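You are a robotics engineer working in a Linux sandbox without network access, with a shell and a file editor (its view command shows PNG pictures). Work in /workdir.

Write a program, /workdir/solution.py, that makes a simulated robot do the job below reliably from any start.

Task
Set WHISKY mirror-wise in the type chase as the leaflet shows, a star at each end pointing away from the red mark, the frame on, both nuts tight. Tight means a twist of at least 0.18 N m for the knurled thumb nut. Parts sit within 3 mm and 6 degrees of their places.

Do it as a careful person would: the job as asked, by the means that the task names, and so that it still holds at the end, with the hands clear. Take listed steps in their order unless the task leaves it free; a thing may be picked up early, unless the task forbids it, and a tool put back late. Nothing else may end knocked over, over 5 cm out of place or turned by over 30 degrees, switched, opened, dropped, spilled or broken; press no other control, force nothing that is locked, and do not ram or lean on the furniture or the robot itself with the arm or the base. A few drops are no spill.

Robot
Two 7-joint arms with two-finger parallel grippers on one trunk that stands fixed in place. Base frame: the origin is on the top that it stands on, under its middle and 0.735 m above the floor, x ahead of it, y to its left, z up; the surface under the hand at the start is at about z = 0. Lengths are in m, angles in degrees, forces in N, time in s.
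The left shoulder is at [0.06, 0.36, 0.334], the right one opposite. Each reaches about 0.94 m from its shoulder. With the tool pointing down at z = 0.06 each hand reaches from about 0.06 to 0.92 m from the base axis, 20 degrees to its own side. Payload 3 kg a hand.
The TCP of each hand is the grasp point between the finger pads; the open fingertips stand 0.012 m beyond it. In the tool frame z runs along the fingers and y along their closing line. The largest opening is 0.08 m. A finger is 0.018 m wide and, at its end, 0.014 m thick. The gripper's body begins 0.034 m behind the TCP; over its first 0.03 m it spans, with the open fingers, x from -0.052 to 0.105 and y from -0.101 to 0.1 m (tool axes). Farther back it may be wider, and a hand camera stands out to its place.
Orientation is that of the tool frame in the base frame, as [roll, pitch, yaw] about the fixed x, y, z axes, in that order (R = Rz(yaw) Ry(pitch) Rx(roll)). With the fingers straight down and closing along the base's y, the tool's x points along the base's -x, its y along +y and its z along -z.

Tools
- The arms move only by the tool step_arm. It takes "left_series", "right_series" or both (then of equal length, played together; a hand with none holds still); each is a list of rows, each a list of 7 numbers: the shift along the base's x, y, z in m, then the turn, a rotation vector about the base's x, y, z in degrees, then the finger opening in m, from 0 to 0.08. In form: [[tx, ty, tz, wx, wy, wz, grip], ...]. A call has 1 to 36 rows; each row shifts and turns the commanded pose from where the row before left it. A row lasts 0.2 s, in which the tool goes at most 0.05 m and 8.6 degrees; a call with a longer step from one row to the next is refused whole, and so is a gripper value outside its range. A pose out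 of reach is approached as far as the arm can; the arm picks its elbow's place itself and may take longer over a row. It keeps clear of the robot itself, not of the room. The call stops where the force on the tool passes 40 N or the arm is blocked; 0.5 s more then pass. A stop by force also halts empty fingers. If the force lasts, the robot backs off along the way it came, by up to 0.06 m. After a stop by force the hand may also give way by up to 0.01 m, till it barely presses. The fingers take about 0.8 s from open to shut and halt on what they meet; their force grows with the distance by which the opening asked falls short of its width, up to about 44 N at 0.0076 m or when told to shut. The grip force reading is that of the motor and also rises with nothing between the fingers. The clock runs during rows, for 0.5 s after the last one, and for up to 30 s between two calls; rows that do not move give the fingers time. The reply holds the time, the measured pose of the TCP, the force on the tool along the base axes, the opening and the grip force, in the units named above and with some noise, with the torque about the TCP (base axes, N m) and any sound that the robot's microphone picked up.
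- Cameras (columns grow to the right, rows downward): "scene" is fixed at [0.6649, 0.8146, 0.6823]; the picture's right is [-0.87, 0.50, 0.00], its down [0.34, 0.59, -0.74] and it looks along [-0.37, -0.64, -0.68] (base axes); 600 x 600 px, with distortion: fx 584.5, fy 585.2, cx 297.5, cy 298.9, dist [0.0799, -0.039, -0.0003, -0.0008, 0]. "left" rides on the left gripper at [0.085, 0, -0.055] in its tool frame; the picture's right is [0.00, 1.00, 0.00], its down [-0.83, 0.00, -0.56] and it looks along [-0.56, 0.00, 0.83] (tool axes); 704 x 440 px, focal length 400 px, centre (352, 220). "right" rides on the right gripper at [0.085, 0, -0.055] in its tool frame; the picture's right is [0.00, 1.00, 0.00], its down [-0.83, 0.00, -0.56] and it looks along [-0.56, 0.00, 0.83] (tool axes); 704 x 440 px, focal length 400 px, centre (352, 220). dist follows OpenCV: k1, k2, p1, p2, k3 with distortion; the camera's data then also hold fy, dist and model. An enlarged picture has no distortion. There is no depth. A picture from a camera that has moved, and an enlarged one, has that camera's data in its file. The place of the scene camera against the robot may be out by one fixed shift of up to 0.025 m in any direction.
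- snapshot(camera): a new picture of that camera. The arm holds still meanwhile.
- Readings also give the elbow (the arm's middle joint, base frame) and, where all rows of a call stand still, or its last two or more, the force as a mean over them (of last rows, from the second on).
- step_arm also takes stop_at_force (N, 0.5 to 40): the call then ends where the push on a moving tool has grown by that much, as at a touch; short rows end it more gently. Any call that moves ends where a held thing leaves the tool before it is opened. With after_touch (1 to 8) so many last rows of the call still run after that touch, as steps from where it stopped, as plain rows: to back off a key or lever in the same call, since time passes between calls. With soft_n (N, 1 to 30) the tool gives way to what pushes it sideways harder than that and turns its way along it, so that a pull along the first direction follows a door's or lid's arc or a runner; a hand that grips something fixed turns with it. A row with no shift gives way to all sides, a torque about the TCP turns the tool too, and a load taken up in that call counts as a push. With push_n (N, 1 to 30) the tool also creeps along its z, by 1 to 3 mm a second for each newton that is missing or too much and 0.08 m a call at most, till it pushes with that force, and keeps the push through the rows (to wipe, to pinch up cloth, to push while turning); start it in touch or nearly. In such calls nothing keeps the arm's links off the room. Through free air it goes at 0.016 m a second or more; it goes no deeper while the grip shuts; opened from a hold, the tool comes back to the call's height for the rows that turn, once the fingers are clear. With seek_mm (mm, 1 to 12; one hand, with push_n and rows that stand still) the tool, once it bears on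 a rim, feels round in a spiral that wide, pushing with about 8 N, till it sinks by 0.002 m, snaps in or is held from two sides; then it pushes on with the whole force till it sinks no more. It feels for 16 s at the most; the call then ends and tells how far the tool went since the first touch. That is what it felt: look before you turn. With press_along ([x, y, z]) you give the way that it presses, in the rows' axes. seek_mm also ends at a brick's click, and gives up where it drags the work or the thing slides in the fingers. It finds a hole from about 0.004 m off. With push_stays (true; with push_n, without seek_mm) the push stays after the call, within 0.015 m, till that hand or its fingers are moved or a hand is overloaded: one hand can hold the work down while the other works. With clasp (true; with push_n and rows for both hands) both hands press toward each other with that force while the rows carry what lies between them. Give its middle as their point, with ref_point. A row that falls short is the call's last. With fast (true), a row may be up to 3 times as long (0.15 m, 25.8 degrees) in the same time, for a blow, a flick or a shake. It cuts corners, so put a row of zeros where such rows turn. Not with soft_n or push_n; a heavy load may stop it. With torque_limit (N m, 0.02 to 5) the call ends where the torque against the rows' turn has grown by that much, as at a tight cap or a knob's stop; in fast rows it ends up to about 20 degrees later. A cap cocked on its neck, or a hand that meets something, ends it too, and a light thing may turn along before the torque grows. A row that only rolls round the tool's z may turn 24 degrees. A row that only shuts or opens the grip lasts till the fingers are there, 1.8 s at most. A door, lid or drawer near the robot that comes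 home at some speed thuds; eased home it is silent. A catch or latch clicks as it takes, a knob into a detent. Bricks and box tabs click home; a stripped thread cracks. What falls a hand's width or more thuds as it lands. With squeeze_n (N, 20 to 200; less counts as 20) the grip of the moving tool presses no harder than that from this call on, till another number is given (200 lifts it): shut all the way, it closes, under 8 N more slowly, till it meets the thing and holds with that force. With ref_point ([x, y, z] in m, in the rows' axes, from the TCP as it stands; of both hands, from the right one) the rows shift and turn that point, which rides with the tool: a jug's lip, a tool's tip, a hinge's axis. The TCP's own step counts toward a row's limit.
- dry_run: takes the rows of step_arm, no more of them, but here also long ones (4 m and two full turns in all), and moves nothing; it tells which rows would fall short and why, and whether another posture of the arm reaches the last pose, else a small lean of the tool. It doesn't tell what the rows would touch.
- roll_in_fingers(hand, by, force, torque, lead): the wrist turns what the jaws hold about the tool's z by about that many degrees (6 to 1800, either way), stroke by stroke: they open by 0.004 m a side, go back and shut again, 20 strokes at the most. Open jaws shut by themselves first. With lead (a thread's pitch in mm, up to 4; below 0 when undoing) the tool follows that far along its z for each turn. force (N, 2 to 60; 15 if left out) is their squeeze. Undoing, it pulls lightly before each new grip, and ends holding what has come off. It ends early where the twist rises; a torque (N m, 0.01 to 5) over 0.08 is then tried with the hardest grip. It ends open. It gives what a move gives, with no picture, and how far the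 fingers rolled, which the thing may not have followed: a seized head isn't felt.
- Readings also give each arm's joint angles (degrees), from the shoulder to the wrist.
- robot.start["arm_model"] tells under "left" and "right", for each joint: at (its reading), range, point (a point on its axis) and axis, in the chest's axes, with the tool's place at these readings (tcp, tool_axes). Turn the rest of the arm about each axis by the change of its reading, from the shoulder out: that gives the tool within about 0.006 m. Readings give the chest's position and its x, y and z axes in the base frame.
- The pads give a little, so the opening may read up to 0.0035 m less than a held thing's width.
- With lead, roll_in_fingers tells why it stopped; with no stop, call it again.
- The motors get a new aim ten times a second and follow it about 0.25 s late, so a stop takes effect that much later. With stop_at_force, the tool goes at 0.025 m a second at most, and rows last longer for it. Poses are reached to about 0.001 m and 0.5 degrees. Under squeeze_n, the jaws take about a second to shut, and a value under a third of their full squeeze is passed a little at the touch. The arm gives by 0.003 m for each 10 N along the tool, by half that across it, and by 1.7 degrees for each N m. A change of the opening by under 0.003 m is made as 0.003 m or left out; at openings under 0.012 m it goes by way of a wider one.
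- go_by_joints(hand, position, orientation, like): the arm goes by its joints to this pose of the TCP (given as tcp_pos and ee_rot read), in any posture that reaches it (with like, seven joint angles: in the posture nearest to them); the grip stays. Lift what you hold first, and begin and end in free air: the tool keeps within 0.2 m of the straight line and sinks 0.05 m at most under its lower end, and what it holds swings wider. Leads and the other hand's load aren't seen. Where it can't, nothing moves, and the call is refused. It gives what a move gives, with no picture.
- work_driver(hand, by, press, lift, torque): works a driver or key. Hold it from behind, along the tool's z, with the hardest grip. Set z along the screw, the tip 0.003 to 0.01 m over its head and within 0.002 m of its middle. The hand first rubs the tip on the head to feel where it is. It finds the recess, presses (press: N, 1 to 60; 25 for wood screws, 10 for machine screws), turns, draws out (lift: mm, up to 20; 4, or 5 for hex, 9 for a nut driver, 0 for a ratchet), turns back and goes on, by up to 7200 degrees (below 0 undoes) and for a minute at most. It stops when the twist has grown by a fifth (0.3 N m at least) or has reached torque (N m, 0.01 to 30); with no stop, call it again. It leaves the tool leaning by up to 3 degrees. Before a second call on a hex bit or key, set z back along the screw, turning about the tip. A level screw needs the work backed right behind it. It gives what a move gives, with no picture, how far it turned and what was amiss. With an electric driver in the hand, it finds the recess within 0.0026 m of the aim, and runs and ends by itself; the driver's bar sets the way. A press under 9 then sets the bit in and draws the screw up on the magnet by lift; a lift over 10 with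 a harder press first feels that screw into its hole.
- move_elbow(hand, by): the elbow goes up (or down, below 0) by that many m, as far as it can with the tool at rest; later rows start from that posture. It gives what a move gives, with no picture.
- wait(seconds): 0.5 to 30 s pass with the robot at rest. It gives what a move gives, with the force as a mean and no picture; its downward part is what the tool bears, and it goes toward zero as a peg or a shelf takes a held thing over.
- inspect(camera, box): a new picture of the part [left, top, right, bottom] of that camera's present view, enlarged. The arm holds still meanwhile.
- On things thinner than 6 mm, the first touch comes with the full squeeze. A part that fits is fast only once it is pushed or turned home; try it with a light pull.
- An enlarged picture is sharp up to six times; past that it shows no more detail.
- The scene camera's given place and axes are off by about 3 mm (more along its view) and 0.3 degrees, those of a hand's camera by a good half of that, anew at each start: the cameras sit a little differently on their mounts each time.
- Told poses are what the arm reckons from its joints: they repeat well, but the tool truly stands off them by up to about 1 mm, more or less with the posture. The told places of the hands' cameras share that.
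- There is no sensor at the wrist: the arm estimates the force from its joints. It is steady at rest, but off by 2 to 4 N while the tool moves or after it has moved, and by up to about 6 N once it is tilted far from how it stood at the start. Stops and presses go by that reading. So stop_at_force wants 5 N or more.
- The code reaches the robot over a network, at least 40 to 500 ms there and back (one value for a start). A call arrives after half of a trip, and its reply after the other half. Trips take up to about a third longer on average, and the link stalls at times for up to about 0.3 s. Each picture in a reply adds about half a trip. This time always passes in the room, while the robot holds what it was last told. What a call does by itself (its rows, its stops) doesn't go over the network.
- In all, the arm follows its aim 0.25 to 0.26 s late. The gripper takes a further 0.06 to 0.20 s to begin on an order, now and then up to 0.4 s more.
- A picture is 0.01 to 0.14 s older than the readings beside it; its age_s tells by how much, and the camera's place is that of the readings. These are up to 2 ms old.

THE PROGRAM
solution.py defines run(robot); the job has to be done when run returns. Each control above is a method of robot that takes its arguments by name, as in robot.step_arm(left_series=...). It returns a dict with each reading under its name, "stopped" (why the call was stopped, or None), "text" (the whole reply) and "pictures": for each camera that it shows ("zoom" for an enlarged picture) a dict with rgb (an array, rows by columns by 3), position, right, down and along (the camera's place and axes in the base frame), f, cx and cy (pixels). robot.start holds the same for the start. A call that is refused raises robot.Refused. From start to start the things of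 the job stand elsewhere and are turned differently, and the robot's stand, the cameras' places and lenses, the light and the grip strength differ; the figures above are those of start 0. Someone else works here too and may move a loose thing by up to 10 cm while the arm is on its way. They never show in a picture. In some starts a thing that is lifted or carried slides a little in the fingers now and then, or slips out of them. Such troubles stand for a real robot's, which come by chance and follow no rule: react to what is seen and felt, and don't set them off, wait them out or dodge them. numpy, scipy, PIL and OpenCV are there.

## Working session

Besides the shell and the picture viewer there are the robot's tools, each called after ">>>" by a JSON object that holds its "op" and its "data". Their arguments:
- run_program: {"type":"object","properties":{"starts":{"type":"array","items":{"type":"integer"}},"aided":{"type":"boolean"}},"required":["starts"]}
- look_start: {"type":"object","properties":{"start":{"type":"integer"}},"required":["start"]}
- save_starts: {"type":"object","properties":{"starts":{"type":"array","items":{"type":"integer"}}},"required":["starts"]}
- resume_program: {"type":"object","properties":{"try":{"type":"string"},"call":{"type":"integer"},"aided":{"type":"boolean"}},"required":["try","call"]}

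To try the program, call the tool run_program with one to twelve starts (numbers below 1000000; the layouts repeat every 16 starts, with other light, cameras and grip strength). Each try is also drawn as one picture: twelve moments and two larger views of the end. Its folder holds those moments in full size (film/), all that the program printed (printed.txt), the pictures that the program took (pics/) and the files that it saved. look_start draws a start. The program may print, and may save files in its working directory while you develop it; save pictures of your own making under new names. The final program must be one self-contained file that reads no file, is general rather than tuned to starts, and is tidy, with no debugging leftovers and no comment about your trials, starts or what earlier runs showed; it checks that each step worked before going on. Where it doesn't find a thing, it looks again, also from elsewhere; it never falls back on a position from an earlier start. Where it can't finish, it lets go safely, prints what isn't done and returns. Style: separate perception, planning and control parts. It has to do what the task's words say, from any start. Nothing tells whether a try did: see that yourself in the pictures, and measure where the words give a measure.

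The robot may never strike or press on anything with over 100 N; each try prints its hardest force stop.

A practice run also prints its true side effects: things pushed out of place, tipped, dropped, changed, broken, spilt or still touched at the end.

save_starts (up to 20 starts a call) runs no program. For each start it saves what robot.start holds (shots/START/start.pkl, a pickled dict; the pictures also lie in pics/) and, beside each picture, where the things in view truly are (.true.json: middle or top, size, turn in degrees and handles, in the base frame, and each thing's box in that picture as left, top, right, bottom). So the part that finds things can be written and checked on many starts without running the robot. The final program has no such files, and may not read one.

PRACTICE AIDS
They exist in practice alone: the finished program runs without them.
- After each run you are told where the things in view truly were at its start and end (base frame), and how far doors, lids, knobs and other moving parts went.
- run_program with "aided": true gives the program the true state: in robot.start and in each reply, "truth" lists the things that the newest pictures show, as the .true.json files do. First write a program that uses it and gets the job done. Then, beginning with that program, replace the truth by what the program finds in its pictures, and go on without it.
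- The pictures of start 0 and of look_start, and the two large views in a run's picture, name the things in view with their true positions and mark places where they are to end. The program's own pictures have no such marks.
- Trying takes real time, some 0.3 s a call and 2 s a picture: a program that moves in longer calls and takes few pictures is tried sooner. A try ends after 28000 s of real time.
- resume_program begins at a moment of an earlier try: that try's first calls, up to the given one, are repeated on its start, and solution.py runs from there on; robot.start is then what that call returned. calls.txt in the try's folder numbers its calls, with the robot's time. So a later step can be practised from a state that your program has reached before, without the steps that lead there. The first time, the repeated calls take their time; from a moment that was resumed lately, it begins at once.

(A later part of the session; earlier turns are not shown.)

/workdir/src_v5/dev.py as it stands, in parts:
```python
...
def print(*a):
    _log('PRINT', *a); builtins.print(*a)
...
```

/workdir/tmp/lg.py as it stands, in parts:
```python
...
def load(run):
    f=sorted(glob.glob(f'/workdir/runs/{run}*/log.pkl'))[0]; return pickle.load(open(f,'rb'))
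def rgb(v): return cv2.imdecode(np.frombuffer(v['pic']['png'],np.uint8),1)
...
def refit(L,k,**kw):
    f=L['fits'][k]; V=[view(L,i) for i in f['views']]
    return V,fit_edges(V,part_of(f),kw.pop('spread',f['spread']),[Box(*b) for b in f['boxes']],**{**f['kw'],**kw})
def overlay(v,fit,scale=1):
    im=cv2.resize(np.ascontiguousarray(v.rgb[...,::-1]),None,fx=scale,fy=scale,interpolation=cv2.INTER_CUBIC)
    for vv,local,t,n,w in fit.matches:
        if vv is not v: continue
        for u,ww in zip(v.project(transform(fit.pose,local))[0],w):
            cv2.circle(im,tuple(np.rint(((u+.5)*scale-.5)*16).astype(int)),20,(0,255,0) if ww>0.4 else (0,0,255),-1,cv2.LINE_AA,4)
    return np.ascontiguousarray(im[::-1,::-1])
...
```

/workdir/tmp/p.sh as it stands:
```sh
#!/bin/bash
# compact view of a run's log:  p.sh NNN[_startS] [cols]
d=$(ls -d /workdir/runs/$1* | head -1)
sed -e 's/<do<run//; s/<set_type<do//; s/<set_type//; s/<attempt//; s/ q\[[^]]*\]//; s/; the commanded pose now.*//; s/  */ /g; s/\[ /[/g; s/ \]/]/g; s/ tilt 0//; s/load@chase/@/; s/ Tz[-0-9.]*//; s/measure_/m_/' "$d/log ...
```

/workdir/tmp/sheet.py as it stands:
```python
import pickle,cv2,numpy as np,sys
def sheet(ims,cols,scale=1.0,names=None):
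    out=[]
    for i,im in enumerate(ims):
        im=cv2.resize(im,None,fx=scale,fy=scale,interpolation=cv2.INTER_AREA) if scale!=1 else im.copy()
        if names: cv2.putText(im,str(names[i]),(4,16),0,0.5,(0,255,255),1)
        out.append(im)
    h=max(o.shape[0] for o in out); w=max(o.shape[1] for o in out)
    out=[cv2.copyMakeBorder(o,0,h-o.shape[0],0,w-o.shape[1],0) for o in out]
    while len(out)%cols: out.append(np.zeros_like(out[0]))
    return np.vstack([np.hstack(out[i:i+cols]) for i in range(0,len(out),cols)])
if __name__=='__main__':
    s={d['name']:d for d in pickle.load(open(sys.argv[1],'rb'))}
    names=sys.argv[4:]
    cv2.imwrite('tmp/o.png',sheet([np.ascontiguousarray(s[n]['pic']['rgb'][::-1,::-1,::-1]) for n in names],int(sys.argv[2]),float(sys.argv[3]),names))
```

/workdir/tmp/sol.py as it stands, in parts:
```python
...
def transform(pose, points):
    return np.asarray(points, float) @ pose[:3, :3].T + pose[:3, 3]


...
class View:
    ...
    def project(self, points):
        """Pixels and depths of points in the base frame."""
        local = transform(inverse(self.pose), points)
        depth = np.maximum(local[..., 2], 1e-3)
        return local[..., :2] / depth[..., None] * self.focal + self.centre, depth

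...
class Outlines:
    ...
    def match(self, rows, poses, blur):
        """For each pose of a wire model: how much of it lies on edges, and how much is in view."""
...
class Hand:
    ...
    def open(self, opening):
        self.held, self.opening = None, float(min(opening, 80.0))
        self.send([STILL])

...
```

```bash
cd /workdir; cat > tmp/t19.py <<'EOF'
from lg import *
import glob,os
rows=[]
for d in sorted(glob.glob('/workdir/runs/0[2-4]*/log.txt')):
    r=d.split('/')[-2]
    if r[:3] not in('034','037','038','042'): continue
    prev=''
    for l in open(d):
        if ' measure_load' in l and 'measure_load' not in prev and 'aim' in l and 'fit' in l:
            m=np.array(l.split('move [')[1].split(']')[0].split(),float)
            if np.abs(m[:3]).max()>1.6 or abs(m[4])>2: print(r,l.split()[0],l.split()[1],m,l.split('truth')[-1].strip())
        if l.startswith('#') and ' view ' not in l: prev=l if 'feel_to' in l or 'settle' in l or 'lift<set' in l or 'lift<put' in l else ''; prev='measure_load' if prev else ''
EOF
python3 tmp/t19.py; python3 tmp/lg.py 042_start36 2 1.0 90 92 > /dev/null; python3 - <<'EOF'
import sys; sys.path.insert(0,'/workdir/tmp')
from lg import *
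L=load('042_start36'); ims=[]
for k in (90,):
    V,f=refit(L,k); v=V[0]; c=v.project(transform(f.pose,(0,0,13)))[0]
    for im in (cv2.resize(np.ascontiguousarray(v.rgb[...,::-1]),None,fx=4,fy=4,interpolation=cv2.INTER_CUBIC),overlay(v,f,4)[::-1,::-1]):
        x,y=(c*4).astype(int); ims.append(np.ascontiguousarray(im[y-300:y+300,x-350:x+350][::-1,::-1]))
cv2.imwrite('/workdir/tmp/o.png',np.hstack(ims))
EOF
```

```text
034_start12 fit30 I [-2.14 -1.21  0.66 -0.    0.03  0.  ] 0.5 0.7 1.0 yaw -0.7 tilt 0
034_start12 fit77 frame [-3.45 -0.39 -0.77  0.16  0.2   0.07] 0.9 -0.1 0.0 yaw 0.2 tilt 0
034_start8 fit13 W [-1.02 -0.1   2.04  0.    0.21  0.  ] -1.9 0.2 1.5 yaw -0.3 tilt 0
034_start8 fit23 H [ 2.95  0.23 -0.06 -0.    0.57 -0.  ] -1.6 -0.2 0.8 yaw 0.7 tilt 1
034_start8 fit37 S [-0.27  0.11  1.72  0.   -0.03 -0.  ] -0.0 0.1 1.1 yaw 0.5 tilt 0
034_start8 fit51 Y [-2.57 -0.17  0.85  0.    0.59  0.  ] -2.1 -0.0 1.3 yaw 0.1 tilt 0
034_start9 fit13 W [2.34 0.09 0.7  0.   0.43 0.  ] -0.1 -0.3 1.4 yaw -0.8 tilt 1
034_start9 fit23 H [ 0.64 -0.12  1.68  0.   -0.49 -0.  ] -0.4 0.4 1.4 yaw -0.3 tilt 1
034_start9 fit39 S [ 1.97 -0.6   1.02  0.   -0.15 -0.  ] 1.8 -0.4 1.6 yaw -0.6 tilt 0
037_start15 fit9 star [ 1.71 -0.84  0.78 -0.    0.97 -0.  ] -0.9 -1.3 1.3 yaw -0.0 tilt 0
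038_start0 fit23 H [-0.95 -0.33  1.8  -0.   -0.53 -0.  ] -1.0 -0.0 1.3 yaw -0.7 tilt 0
038_start1 fit30 I [ 1.69 -0.08  0.56  0.   -0.71 -0.  ] 0.3 -0.1 0.9 yaw 0.0 tilt 0
038_start14 fit87 star [ 0.17 -0.12  1.69  0.    0.29  0.  ] -1.4 0.4 1.0 yaw -0.3 tilt 0
038_start15 fit16 W [-0.09 -1.66  0.07 -0.    0.12  0.  ] 0.0 -2.2 0.6 yaw -0.0 tilt 1
038_start15 fit60 S [-2.26 -1.58  0.05  0.   -0.06  0.  ] -0.1 1.7 0.5 yaw 0.4 tilt 0
042_start32 fit37 S [ 1.8  -1.69  0.48  0.   -1.04 -0.  ] 0.5 -0.3 0.6 yaw -0.4 tilt 0
042_start32 fit51 Y [-0.92 -1.84  0.9  -0.   -1.02 -0.  ] 0.7 -0.8 0.6 yaw -0.0 tilt 0
042_start33 fit27 H [-1.87 -0.22  0.93  0.   -0.63 -0.  ] 1.2 1.1 0.5 yaw 0.2 tilt 0
042_start33 fit34 I [-1.67  0.31  0.3  -0.   -0.21  0.  ] -1.7 -0.1 0.6 yaw 0.2 tilt 0
042_start34 fit33 I [-1.58  0.3   2.19  0.    0.21 -0.  ] -0.8 -0.7 1.7 yaw 0.2 tilt 1
042_start34 fit63 star [-0.95 -0.21  2.25  0.   -0.13 -0.  ] -1.4 -0.8 2.1 yaw -0.3 tilt 0
042_start34 fit79 frame [-1.95  0.74  0.02  0.17  0.24  0.21] -0.1 0.0 0.4 yaw -0.1 tilt 1
042_start35 fit78 frame [-2.94  0.6  -0.88 -0.74  0.15  0.45] 0.3 -1.5 0.6 yaw 0.1 tilt 1
042_start36 fit9 star [ 0.47 -0.44  3.3  -0.   -0.9  -0.  ] -1.0 -0.1 3.3 yaw -0.2 tilt 1
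042_start36 fit25 H [-0.94 -0.27  3.26 -0.   -0.41  0.  ] -0.5 -0.3 4.0 yaw -0.3 tilt 1
042_start36 fit32 I [-0.57 -0.74  2.03  0.   -0.47 -0.  ] 0.1 0.3 2.2 yaw -0.1 tilt 0
042_start36 fit41 S [-0.16 -0.52  2.5   0.    0.   -0.  ] 0.2 0.2 2.8 yaw 0.4 tilt 0
042_start36 fit58 Y [ 2.49  0.1   3.99 -0.   -0.2   0.  ] 2.3 0.9 4.1 yaw 0.2 tilt 0
042_start36 fit90 nut [ 3.49  0.04  3.78  0.    0.15 -0.  ] 1.9 -0.6 3.4 yaw -7.1 tilt 1
042_start36 fit105 nut [ 2.32 -0.3   3.13 -0.   -0.3   0.  ] 1.5 0.8 3.2 yaw -4.9 tilt 0
042_start37 fit63 S [-0.95 -1.33 -3.99  0.    0.38 -0.  ] 0.2 1.6 0.6 yaw 0.2 tilt 1
042_start38 fit27 H [-0.68 -1.38  1.74  0.   -0.46 -0.  ] -0.2 -0.4 1.5 yaw -0.2 tilt 0
042_start39 fit30 H [ 0.83 -0.53  2.17  0.   -0.44  0.  ] -0.4 0.6 1.4 yaw -0.3 tilt 1
042_start39 fit54 I [-0.14 -0.56 -2.94 -0.   -0.06  0.  ] -0.9 0.8 0.3 yaw 0.4 tilt 1
042_start39 fit85 star [-0.54 -0.56 -2.48 -0.    0.    0.  ] 0.7 -0.6 0.8 yaw 0.2 tilt 0
```

View /workdir/tmp/o.png

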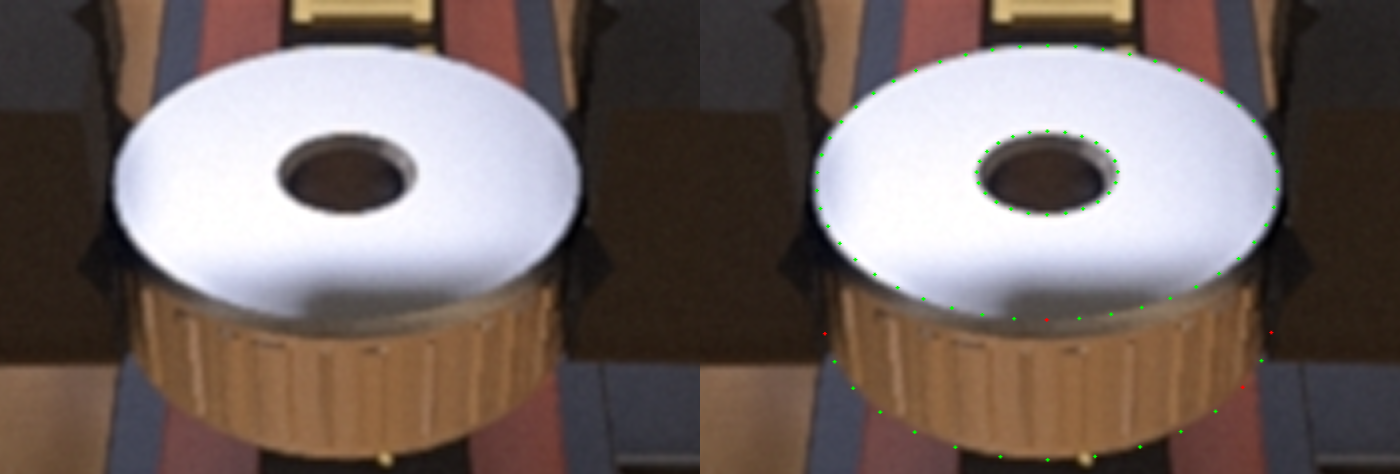

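```bash
cd /workdir; for s in 32 33 34 35 36 37 38 39; do echo "== $s $(grep 'mount' runs/042_start$s/log.txt | tr -s ' ' | tr '\n' ' ')"; python3 - <<EOF
import re,numpy as np
side=None; out={}
for l in open('/workdir/runs/042_start$s/log.txt'):
    m=re.match(r'#\d+ \d+s ([lr]) ',l)
    if m: side=m.group(1)
    for k in('measure_load<aim','measure_chase<aim'):
        if k in l and 'truth' in l: out.setdefault((side,k[8:12]),[]).append([float(x) for x in l.split('truth')[-1].split()[:3]])
print('   ',{k:(len(v),round(np.median(np.array(v)[:,2]),1)) for k,v in sorted(out.items())})
EOF
done; tmp/p.sh 042_start36 210 | grep -B8 -A12 'mount' | tail -22
```

```text
== 32  mount [ 0.12 -1.02 3.49 -0.17 -0.05 -0.03]  mount [0.72 0.32 1.88 0.03 0.16 0.14] 
    {('l', 'chas'): (10, np.float64(0.1)), ('l', 'load'): (10, np.float64(0.7)), ('r', 'chas'): (12, np.float64(0.2)), ('r', 'load'): (12, np.float64(0.6))}
== 33  mount [-0.18 0.6 -1.88 -0.08 -0.06 -0.04]  mount [-1.3 -0.41 1.82 -0.18 0.12 0.12] 
    {('l', 'chas'): (14, np.float64(-0.2)), ('l', 'load'): (14, np.float64(0.6)), ('r', 'chas'): (8, np.float64(0.1)), ('r', 'load'): (8, np.float64(1.0))}
== 34  mount [-1.76 -0.24 1.12 -0.02 0.02 0.04]  mount [-0.51 -1.05 2.03 0.32 0.29 0.16] 
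    {('l', 'chas'): (12, np.float64(-0.1)), ('l', 'load'): (12, np.float64(0.7)), ('r', 'chas'): (10, np.float64(1.4)), ('r', 'load'): (10, np.float64(2.0))}
== 35  mount [ 1.74 1.16 -0.22 -0.26 -0.09 -0.1 ]  mount [-0.85 -2.15 -0.1 -0.08 0.09 0.06] #540 1096s l twist<run_nut_down<tighten_nut n11 [486.9 400.1 46.7] h66.2 p0.0 F[-0.1, 1.4, 0.3] Tz0.14 w25.7 q[2, 18, -6, 149, 7, 14, 56] stopped in row 5 (left hand): the torque grew by the amount asked; the commanded pose is now the measured one #546 1106s l twist<run_nut_down<tighten_nut n11 [487.5 400.8 47. ] h37.5 p-0.3 F[1.7, 1.6, -3.2] Tz0.12 w25.7 q[-4, 18, -1, 150, 1, 12, 32] stopped in row 7 (left hand): the torque grew by the amount asked; the commanded pose is now the measured one 
    {('l', 'chas'): (19, np.float64(-0.2)), ('l', 'load'): (19, np.float64(0.6)), ('r', 'chas'): (4, np.float64(-0.4)), ('r', 'load'): (4, np.float64(0.6))}
== 36  mount [-0.73 -0.72 -2.9 -0.07 0.08 0.06]  mount [-0.66 -1.23 2.7 0.74 0.07 0.1 ] 
    {('l', 'chas'): (11, np.float64(-0.4)), ('l', 'load'): (11, np.float64(0.2)), ('r', 'chas'): (17, np.float64(2.2)), ('r', 'load'): (17, np.float64(3.4))}
== 37  mount [ 2.29 -1.02 -3.77 -0.05 -0.04 -0.14]  mount [-0.78 -0.07 2.27 -0.17 0.07 0.04] 
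    {('l', 'chas'): (8, np.float64(-0.1)), ('l', 'load'): (8, np.float64(0.3)), ('r', 'chas'): (14, np.float64(-0.2)), ('r', 'load'): (14, np.float64(0.8))}
== 38  mount [-2.19 1.56 2.68 -0.21 -0.14 -0.03]  mount [-0.57 -1.13 -0.47 0.02 0.2 0.17] 
    {('l', 'chas'): (8, np.float64(0.0)), ('l', 'load'): (8, np.float64(0.1)), ('r', 'chas'): (8, np.float64(0.4)), ('r', 'load'): (8, np.float64(0.9))}
== 39  mount [ 0.11 -2.84 -1.52 -0.03 -0.04 -0.03]  mount [-1.08 -1.11 -0.45 -0.03 -0.11 -0.11] 
    {('l', 'chas'): (19, np.float64(0.0)), ('l', 'load'): (20, np.float64(0.5)), ('r', 'chas'): (4, np.float64(0.2)), ('r', 'load'): (4, np.float64(1.5))}
 fit4 chase calibrate<do move [-2.14 -1.04 -2.2 0.33 -0.02 -0.03] support [0.6 0.76 0.75 0.7 0.82 0.84] truth -1.4 0.2 -2.2 yaw -0.1
 mount [-0.73 -0.72 -2.9 -0.07 0.08 0.06]
#40 61s l follow<go_by<travel n19 [329.5 681.8 450.3] h50.3 p0.1 F[0.0, 0.0, -1.7] w79.9 
#42 66s r follow<go_by<travel n21 [415.2 268.7 100.1] h62.0 p0.0 F[-0.1, -1.6, 0.7] w79.9 
 fit5 chase calibrate<take<take_any move [-0.97 -0.4 4.05 -0.14 0.7 -0.05] support [0.82 0.57 0.78 0.52 0.83 0.59] truth -0.2 -0.5 4.0 yaw -0.2
#45 71s r follow<go_by<travel n13 [415.6 268.8 99.7] h131.6 p0.0 F[-1.1, -0.1, 0.4] w79.9 
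 fit6 chase calibrate<take<take_any move [0.84 -1.53 3.22 -1.98 0.16 -0.01] support [0.22 0.68 0.54 0.57 0.46 0.72] truth 1.6 -1.7 3.2 yaw -0.1
#48 75s r follow<go_by<travel n13 [414.7 268.8 99.7] h-158.2 p0.1 F[0.3, -0.2, 0.3] w79.9 
 fit7 chase calibrate<take<take_any move [3.64 0.43 4.37 -0.62 -0.02 0.04] support [0.35 0.69 0.58 0.55 0.7 0.63] truth 4.4 0.3 4.4 yaw -0.1
 mount [-0.66 -1.23 2.7 0.74 0.07 0.1]
#51 82s r follow<go_by<travel n28 [269.6 258.7 100.2] h13.9 p0.2 F[0.3, -0.6, 0.5] w37.7 
 fit8 star m_upright<take<take_any move [-0.65 0.67 0. -0. -0. 1.96] support [0.46 0.61 0.54 0.61 0.54 0.32] truth -0.1 0.2 0.0 yaw -0.0
#53 84s r follow<take<take_any n4 [268.6 259.7 70.] h13.9 p-0.4 F[-0.9, -1.2, 0.9] w37.7 
#54 87s r feel_to<take<take_any n10 [268.6 260.6 31.9] h13.9 p0.1 F[-0.8, -0.7, 0.0] w37.7 
#55 89s r settle<take<take_any n5 [268.6 260.6 32.] h13.9 p0.1 F[-0.6, -0.7, 0.1] w37.7 
#56 90s r settle<take<take_any n5 [268.4 259.4 32.2] h13.9 p0.1 F[0.4, 0.1, 0.4] w37.7 
#57 92s r shut<take<take_any n2 [268.5 259.7 32.5] h13.9 p0.3 F[0.8, -0.4, 0.5] w19.7 
#58 94s r lift<take<take_any n7 [268.7 259.2 98.7] h13.9 p0.3 F[0.7, -0.7, -3.3] w19.7 @ [115. -91.1 66.7 -0.3 0.3 152.01] 
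#60 101s r follow<go_by<travel n31 [358.6 217.7 98.9] h-138.1 p-0.3 F[-0.7, 0.2, -2.7] w19.7 @ [75.73 -0.25 66.9 0. -0.3 0.01] 
 fit9 star m_load<aim move [0.47 -0.44 3.3 -0. -0.9 -0.] support [0.85 0.72 0.86 0.71 0.79 0.38] truth -1.0 -0.1 3.3 yaw -0.2 tilt 1
 fit10 chase m_chase<aim move [-2.5 -0.17 2.36 0. 0. -0.03] support [0.76 0.76 0.68 0.67 0.57 0.83] truth -1.2 0.3 2.4 yaw -0.1
#63 106s r feel_to<fit n11 [364.5 220.9 55.2] h-137.6 p0.9 F[-1.3, -0.3, 0.1] w19.7 @ [71.55 1.12 26.5 0.1 0. 0.53] 
```

```bash
cd /workdir; ls; wc -l src/*.py
```

```text
build.py
pics
runs
shots
solution.py
src
src_v1
src_v2
src_v3
src_v4
src_v5
start0
tmp
   214 src/a_head.py
   744 src/b_perception.py
   499 src/c_planning.py
   209 src/d_control.py
   124 src/dev.py
   471 src/e_job.py
    23 src/x1.py
     3 src/x2.py
    23 src/x_drop.py
  2310 total
```

```bash
cd /workdir; cat src/a_head.py; cat build.py; cat tmp/ed.py; cat tmp/p.sh
```

```text
"""Set WHISKY mirror-wise in the type chase, put the frame on and tighten both nuts.

The file has five parts: geometry, perception, planning, control and the job itself.
Lengths are in mm and angles in degrees, except where the robot is spoken to. A pose is a
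4 x 4 matrix. A part's origin is the middle of its underside. The chase's y axis points away
from the red mark, and a type's y axis points to the top of its glyph.
"""
from collections import Counter, namedtuple
from contextlib import suppress
from dataclasses import dataclass, replace
from functools import lru_cache
from itertools import chain, islice, product

import cv2
import numpy as np
from scipy.spatial.transform import Rotation

# ======================================================================================
# Geometry
# ======================================================================================

CHASE = (269.8, 59.8, 22.0)
POCKET = (174.4, 27.7)
POCKET_FLOOR = 11.0
TAB = (79.5, 22.0, 9.3)
MARK = (7.35, -27.35, -16.8)    # the red triangle: half its width, y of its base and of its tip
STUD_X, STUD_TOP = 113.0, 43.0
FRAME = (264.0, 44.0, 8.0)
WINDOW = (176.0, 22.0)
FRAME_HOLE = 3.85
FRAME_SEAT, NUT_SEAT = 22.5, 30.5
REST = (190.0, 60.0, 14.0)
NUT_RADIUS, NUT_HEIGHT, NUT_PITCH = 13.5, 13.0, 1.0
NUT_FACE, NUT_BORE = 12.8, 3.92      # radii on its top
NUT_COLLAR = (7.2, 4.3)              # radius and height of what is under its knurl
TYPE_WIDTH = {"star": 23.1, "W": 29.3, "H": 24.7, "I": 14.1, "S": 17.1, "K": 21.6, "Y": 20.1}
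BODY_DEPTH, BODY_TOP, GLYPH_TOP = 20.0, 36.0, 38.0
FOOT_DEPTH, FOOT_TOP = 25.8, 12.0
LEAFLET_WIDTH, LEAFLET_LENGTH, LEAFLET_LEAN = 420.0, 320.0, 35.0

# The leaflet's order of setting: from right to left as seen from the red mark.
LINE = ("star", "W", "H", "I", "S", "K", "Y", "star")

# The turn after which a part looks and fits the same again, where that is less than a full one.
PERIOD = {"H": 180, "I": 180, "S": 180, "frame": 180, "nut": 15}


def mirrored(half):
    return half + [(-x, y) for x, y in reversed(half) if x != 0]


def half_turned(half):
    return half + [(-x, -y) for x, y in half]


# Outlines of the glyphs as they look on the types from above, counter-clockwise.
GLYPHS = {
    "star": mirrored([(0, -4.1), (5, -7.4), (3.3, -1.6), (8.1, 2.1), (2.1, 2.2), (0, 7.9)]),
    "W": mirrored([(0, 1.4), (4.1, -7.7), (5.1, -8.5), (6.3, -8.2), (6.8, -7.5), (12, 6.2),
                   (13.5, 6.2), (13.5, 8), (8, 8), (8, 6.2), (8.8, 6.2), (5.3, -3.2),
                   (1.3, 5.5), (0.5, 6.3)]),
    "H": mirrored([(6.1, -1.5), (6.1, -6.2), (4.85, -6.2), (4.85, -8), (10.3, -8), (10.3, -6.2),
                   (9, -6.2), (9, 6.2), (10.3, 6.2), (10.3, 8), (4.85, 8), (4.85, 6.2),
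                   (6.1, 6.2), (6.1, 1.5)]),
    "I": mirrored([(2.75, -8), (2.75, -6.2), (1.45, -6.2), (1.45, 6.2), (2.75, 6.2), (2.75, 8)]),
    "S": half_turned([(-0.3, 8.2), (-2, 8), (-3.6, 7.4), (-5.2, 6.1), (-5.7, 5.2), (-3.4, 3.6),
                      (-2.1, 4.9), (-0.2, 5.4), (1.1, 5.2), (2.9, 4.3), (3.2, 3.7), (3.2, 3),
                      (2, 1.8), (-2.1, 1.2), (-4.7, -0.2), (-5.9, -1.7), (-6.2, -3.7),
                      (-5.7, -5.4), (-3.8, -7.2), (-1.6, -8.1)]),
    "K": [(-9.8, 8), (-9.8, 6.2), (-7.9, 6.2), (-1, 1.1), (-8.2, -6.2), (-9.8, -6.2), (-9.8, -8),
          (-4.4, -8), (-4.3, -6.4), (1.5, -0.6), (4.6, -2.8), (4.6, -6.2), (3.3, -6.2), (3.3, -8),
          (8.8, -8), (8.8, -6.2), (7.5, -6.2), (7.5, 6.2), (8.8, 6.2), (8.8, 8), (3.3, 8),
          (3.3, 6.2), (4.6, 6.2), (4.6, 0.8), (-4.1, 6.8), (-4.4, 8)],
    "Y": mirrored([(2.75, -8), (2.75, -6.2), (1.5, -6.2), (1.5, -0.6), (7.4, 6.2), (9, 6.2),
                   (9, 8), (3.6, 8), (3.6, 6.2), (0, 2.2)]),
}

# A box, given by its pose and by its lowest and highest corner in that pose's axes.
Box = namedtuple("Box", "pose low high")


@dataclass(eq=False)
class Part:
    """A thing of the job: a glyph's name, "nut", "frame", "chase", "rest" or "leaflet".
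    Something that was felt but not seen is an "obstacle".

    Members are parts that go with it; their poses are in its axes. A fallen part may lie in
    any way and on anything.
    """
    kind: str
    pose: np.ndarray
    score: float = 1.0
    members: tuple = ()
    fallen: bool = False


def pose_of(x=0.0, y=0.0, z=0.0, roll=0.0, pitch=0.0, yaw=0.0):
    pose = np.eye(4)
    pose[:3, :3] = Rotation.from_euler("xyz", [roll, pitch, yaw], degrees=True).as_matrix()
    pose[:3, 3] = x, y, z
    return pose


def inverse(pose):
    return np.linalg.inv(pose)


def transform(pose, points):
    return np.asarray(points, float) @ pose[:3, :3].T + pose[:3, 3]


def raised(pose, height):
    return pose_of(z=height) @ pose


def at_height(pose, z):
    return raised(pose, z - pose[2, 3])


def yaw_of(pose):
    return np.degrees(np.arctan2(pose[1, 0], pose[0, 0]))


def tilt_of(pose):
    return np.degrees(np.arccos(np.clip(pose[2, 2], -1, 1)))


def wrap(angle):
    return (angle + 180.0) % 360.0 - 180.0


def apart(a, b):
    """Level distance between two poses."""
    return np.linalg.norm(a[:2, 3] - b[:2, 3])


def turn_between(a, b):
    return abs(wrap(yaw_of(a) - yaw_of(b)))


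def difference(start, end):
    """Shift and rotation vector, in the base's axes, that lead from one pose to another."""
    turn = Rotation.from_matrix(end[:3, :3] @ start[:3, :3].T).as_rotvec(degrees=True)
    return np.r_[end[:3, 3] - start[:3, 3], turn]


def stepped(pose, step):
    """The pose after a shift and a rotation vector in the base's axes."""
    result = pose.copy()
    result[:3, :3] = Rotation.from_rotvec(step[3:], degrees=True).as_matrix() @ pose[:3, :3]
    result[:3, 3] += step[:3]
    return result


def block(pose, length, width, top, bottom=0.0, x=0.0, y=0.0):
    return Box(pose, np.array([x - length / 2, y - width / 2, bottom]),
               np.array([x + length / 2, y + width / 2, top]))


def walls(pose, size, hole):
    """The four blocks round an oblong hole."""
    (length, width, height), (end, rail) = size, (np.array(size[:2]) - hole) / 2
    return [box for side in (-1, 1) for box in (
        block(pose, length, rail, height, y=side * (width - rail) / 2),
        block(pose, end, width, height, x=side * (length - end) / 2))]


def corners_of(box, margin=0.0):
    return transform(box.pose, list(product(*zip(box.low - margin, box.high + margin))))


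def members_of(part):
    """A part's members in the base frame."""
    return [Part(member.kind, part.pose @ member.pose) for member in part.members]


def twins_of(part):
    """All the poses that describe a part equally well."""
    return [part.pose @ pose_of(yaw=yaw) for yaw in range(0, 360, PERIOD.get(part.kind, 360))]


def boxes_of(part):
    """The room that a part takes up."""
    pose = part.pose
    if part.kind == "chase":
        return [*walls(pose, CHASE, POCKET), block(pose, *CHASE[:2], POCKET_FLOOR),
                block(pose, *TAB, y=(CHASE[1] + TAB[1]) / 2),
                block(pose, 6, 6, STUD_TOP, x=STUD_X), block(pose, 6, 6, STUD_TOP, x=-STUD_X)]
    if part.kind == "frame":
        return walls(pose, FRAME, WINDOW)
    if part.kind == "rest":
        return [block(pose, REST[0], 20, REST[2])] + [
            block(pose, 12, REST[1], REST[2], x=side * (REST[0] / 2 - 6)) for side in (-1, 1)]
    if part.kind == "nut":
        return [block(pose, 2 * NUT_RADIUS, 2 * NUT_RADIUS, NUT_HEIGHT)]
    if part.kind == "obstacle":
        return [block(pose, 60, 60, GLYPH_TOP)]
    if part.kind == "leaflet":
        sheet = pose @ pose_of(roll=-LEAFLET_LEAN)
        return [block(sheet, LEAFLET_WIDTH, 150, LEAFLET_LENGTH, y=75)]
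    width = TYPE_WIDTH[part.kind]
    return [block(pose, width, BODY_DEPTH, BODY_TOP), block(pose, width, FOOT_DEPTH, FOOT_TOP)]


def all_boxes(parts):
    return [box for part in parts for box in boxes_of(part)]


def finger_boxes(tool, opening):
    """The room that the two fingers take up."""
    return [box for side in (-1, 1) for box in (
        block(tool, 18, 14, 12, -7, y=side * (opening / 2 + 7)),
        block(tool, 20, 20, -7, -20, y=side * (opening / 2 + 10)),
        block(tool, 21, 26, -20, -36, y=side * (opening / 2 + 13)))]
import sys,glob
parts=[open(f).read().rstrip('\n')+'\n' for f in sorted(glob.glob('/workdir/src/[a-e]_*.py'))]
src='\n\n'.join(parts)
open('/workdir/tmp/sol.py','w').write(src)
for extra in sys.argv[1:]:
    if ':' in extra:
        import pickle,base64
        r,c=extra.split(':'); L=pickle.load(open(sorted(glob.glob(f'/workdir/runs/{r}*/log.pkl'))[0],'rb'))
        src+='\nRESUMES=globals().get("RESUMES",[])+['+repr(base64.b64encode(pickle.dumps((L['states'][int(c) if c!='end' else c],L['start']))).decode())+']\n'; continue
    src+='\n\n'+open(f'/workdir/src/{extra}.py').read()
open('/workdir/solution.py','w').write(src)
compile(src,'solution.py','exec')
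print('built',len(src.splitlines()),'lines')
import os; os.chdir('/workdir')
A,B,C,D,E,V=['src/'+n for n in('a_head.py','b_perception.py','c_planning.py','d_control.py','e_job.py','dev.py')]
def sub(f,a,b,n=1):
    s=open(f).read(); assert s.count(a)>=1,(f,a); open(f,'w').write(s.replace(a,b) if n==0 else s.replace(a,b,n))
def between(f,a,b,new):
    s=open(f).read(); i=s.index(a); j=s.index(b,i) if b else len(s); open(f,'w').write(s[:i]+new+s[j:])
#!/bin/bash
# compact view of a run's log:  p.sh NNN[_startS] [cols]
d=$(ls -d /workdir/runs/$1* | head -1)
sed -e 's/<do<run//; s/<set_type<do//; s/<set_type//; s/<attempt//; s/ q\[[^]]*\]//; s/; the commanded pose now.*//; s/  */ /g; s/\[ /[/g; s/ \]/]/g; s/ tilt 0//; s/load@chase/@/; s/ Tz[-0-9.]*//; s/measure_/m_/' "$d/log.txt" | grep -v ' view [0-9]' | cut -c1-${2:-200}
```

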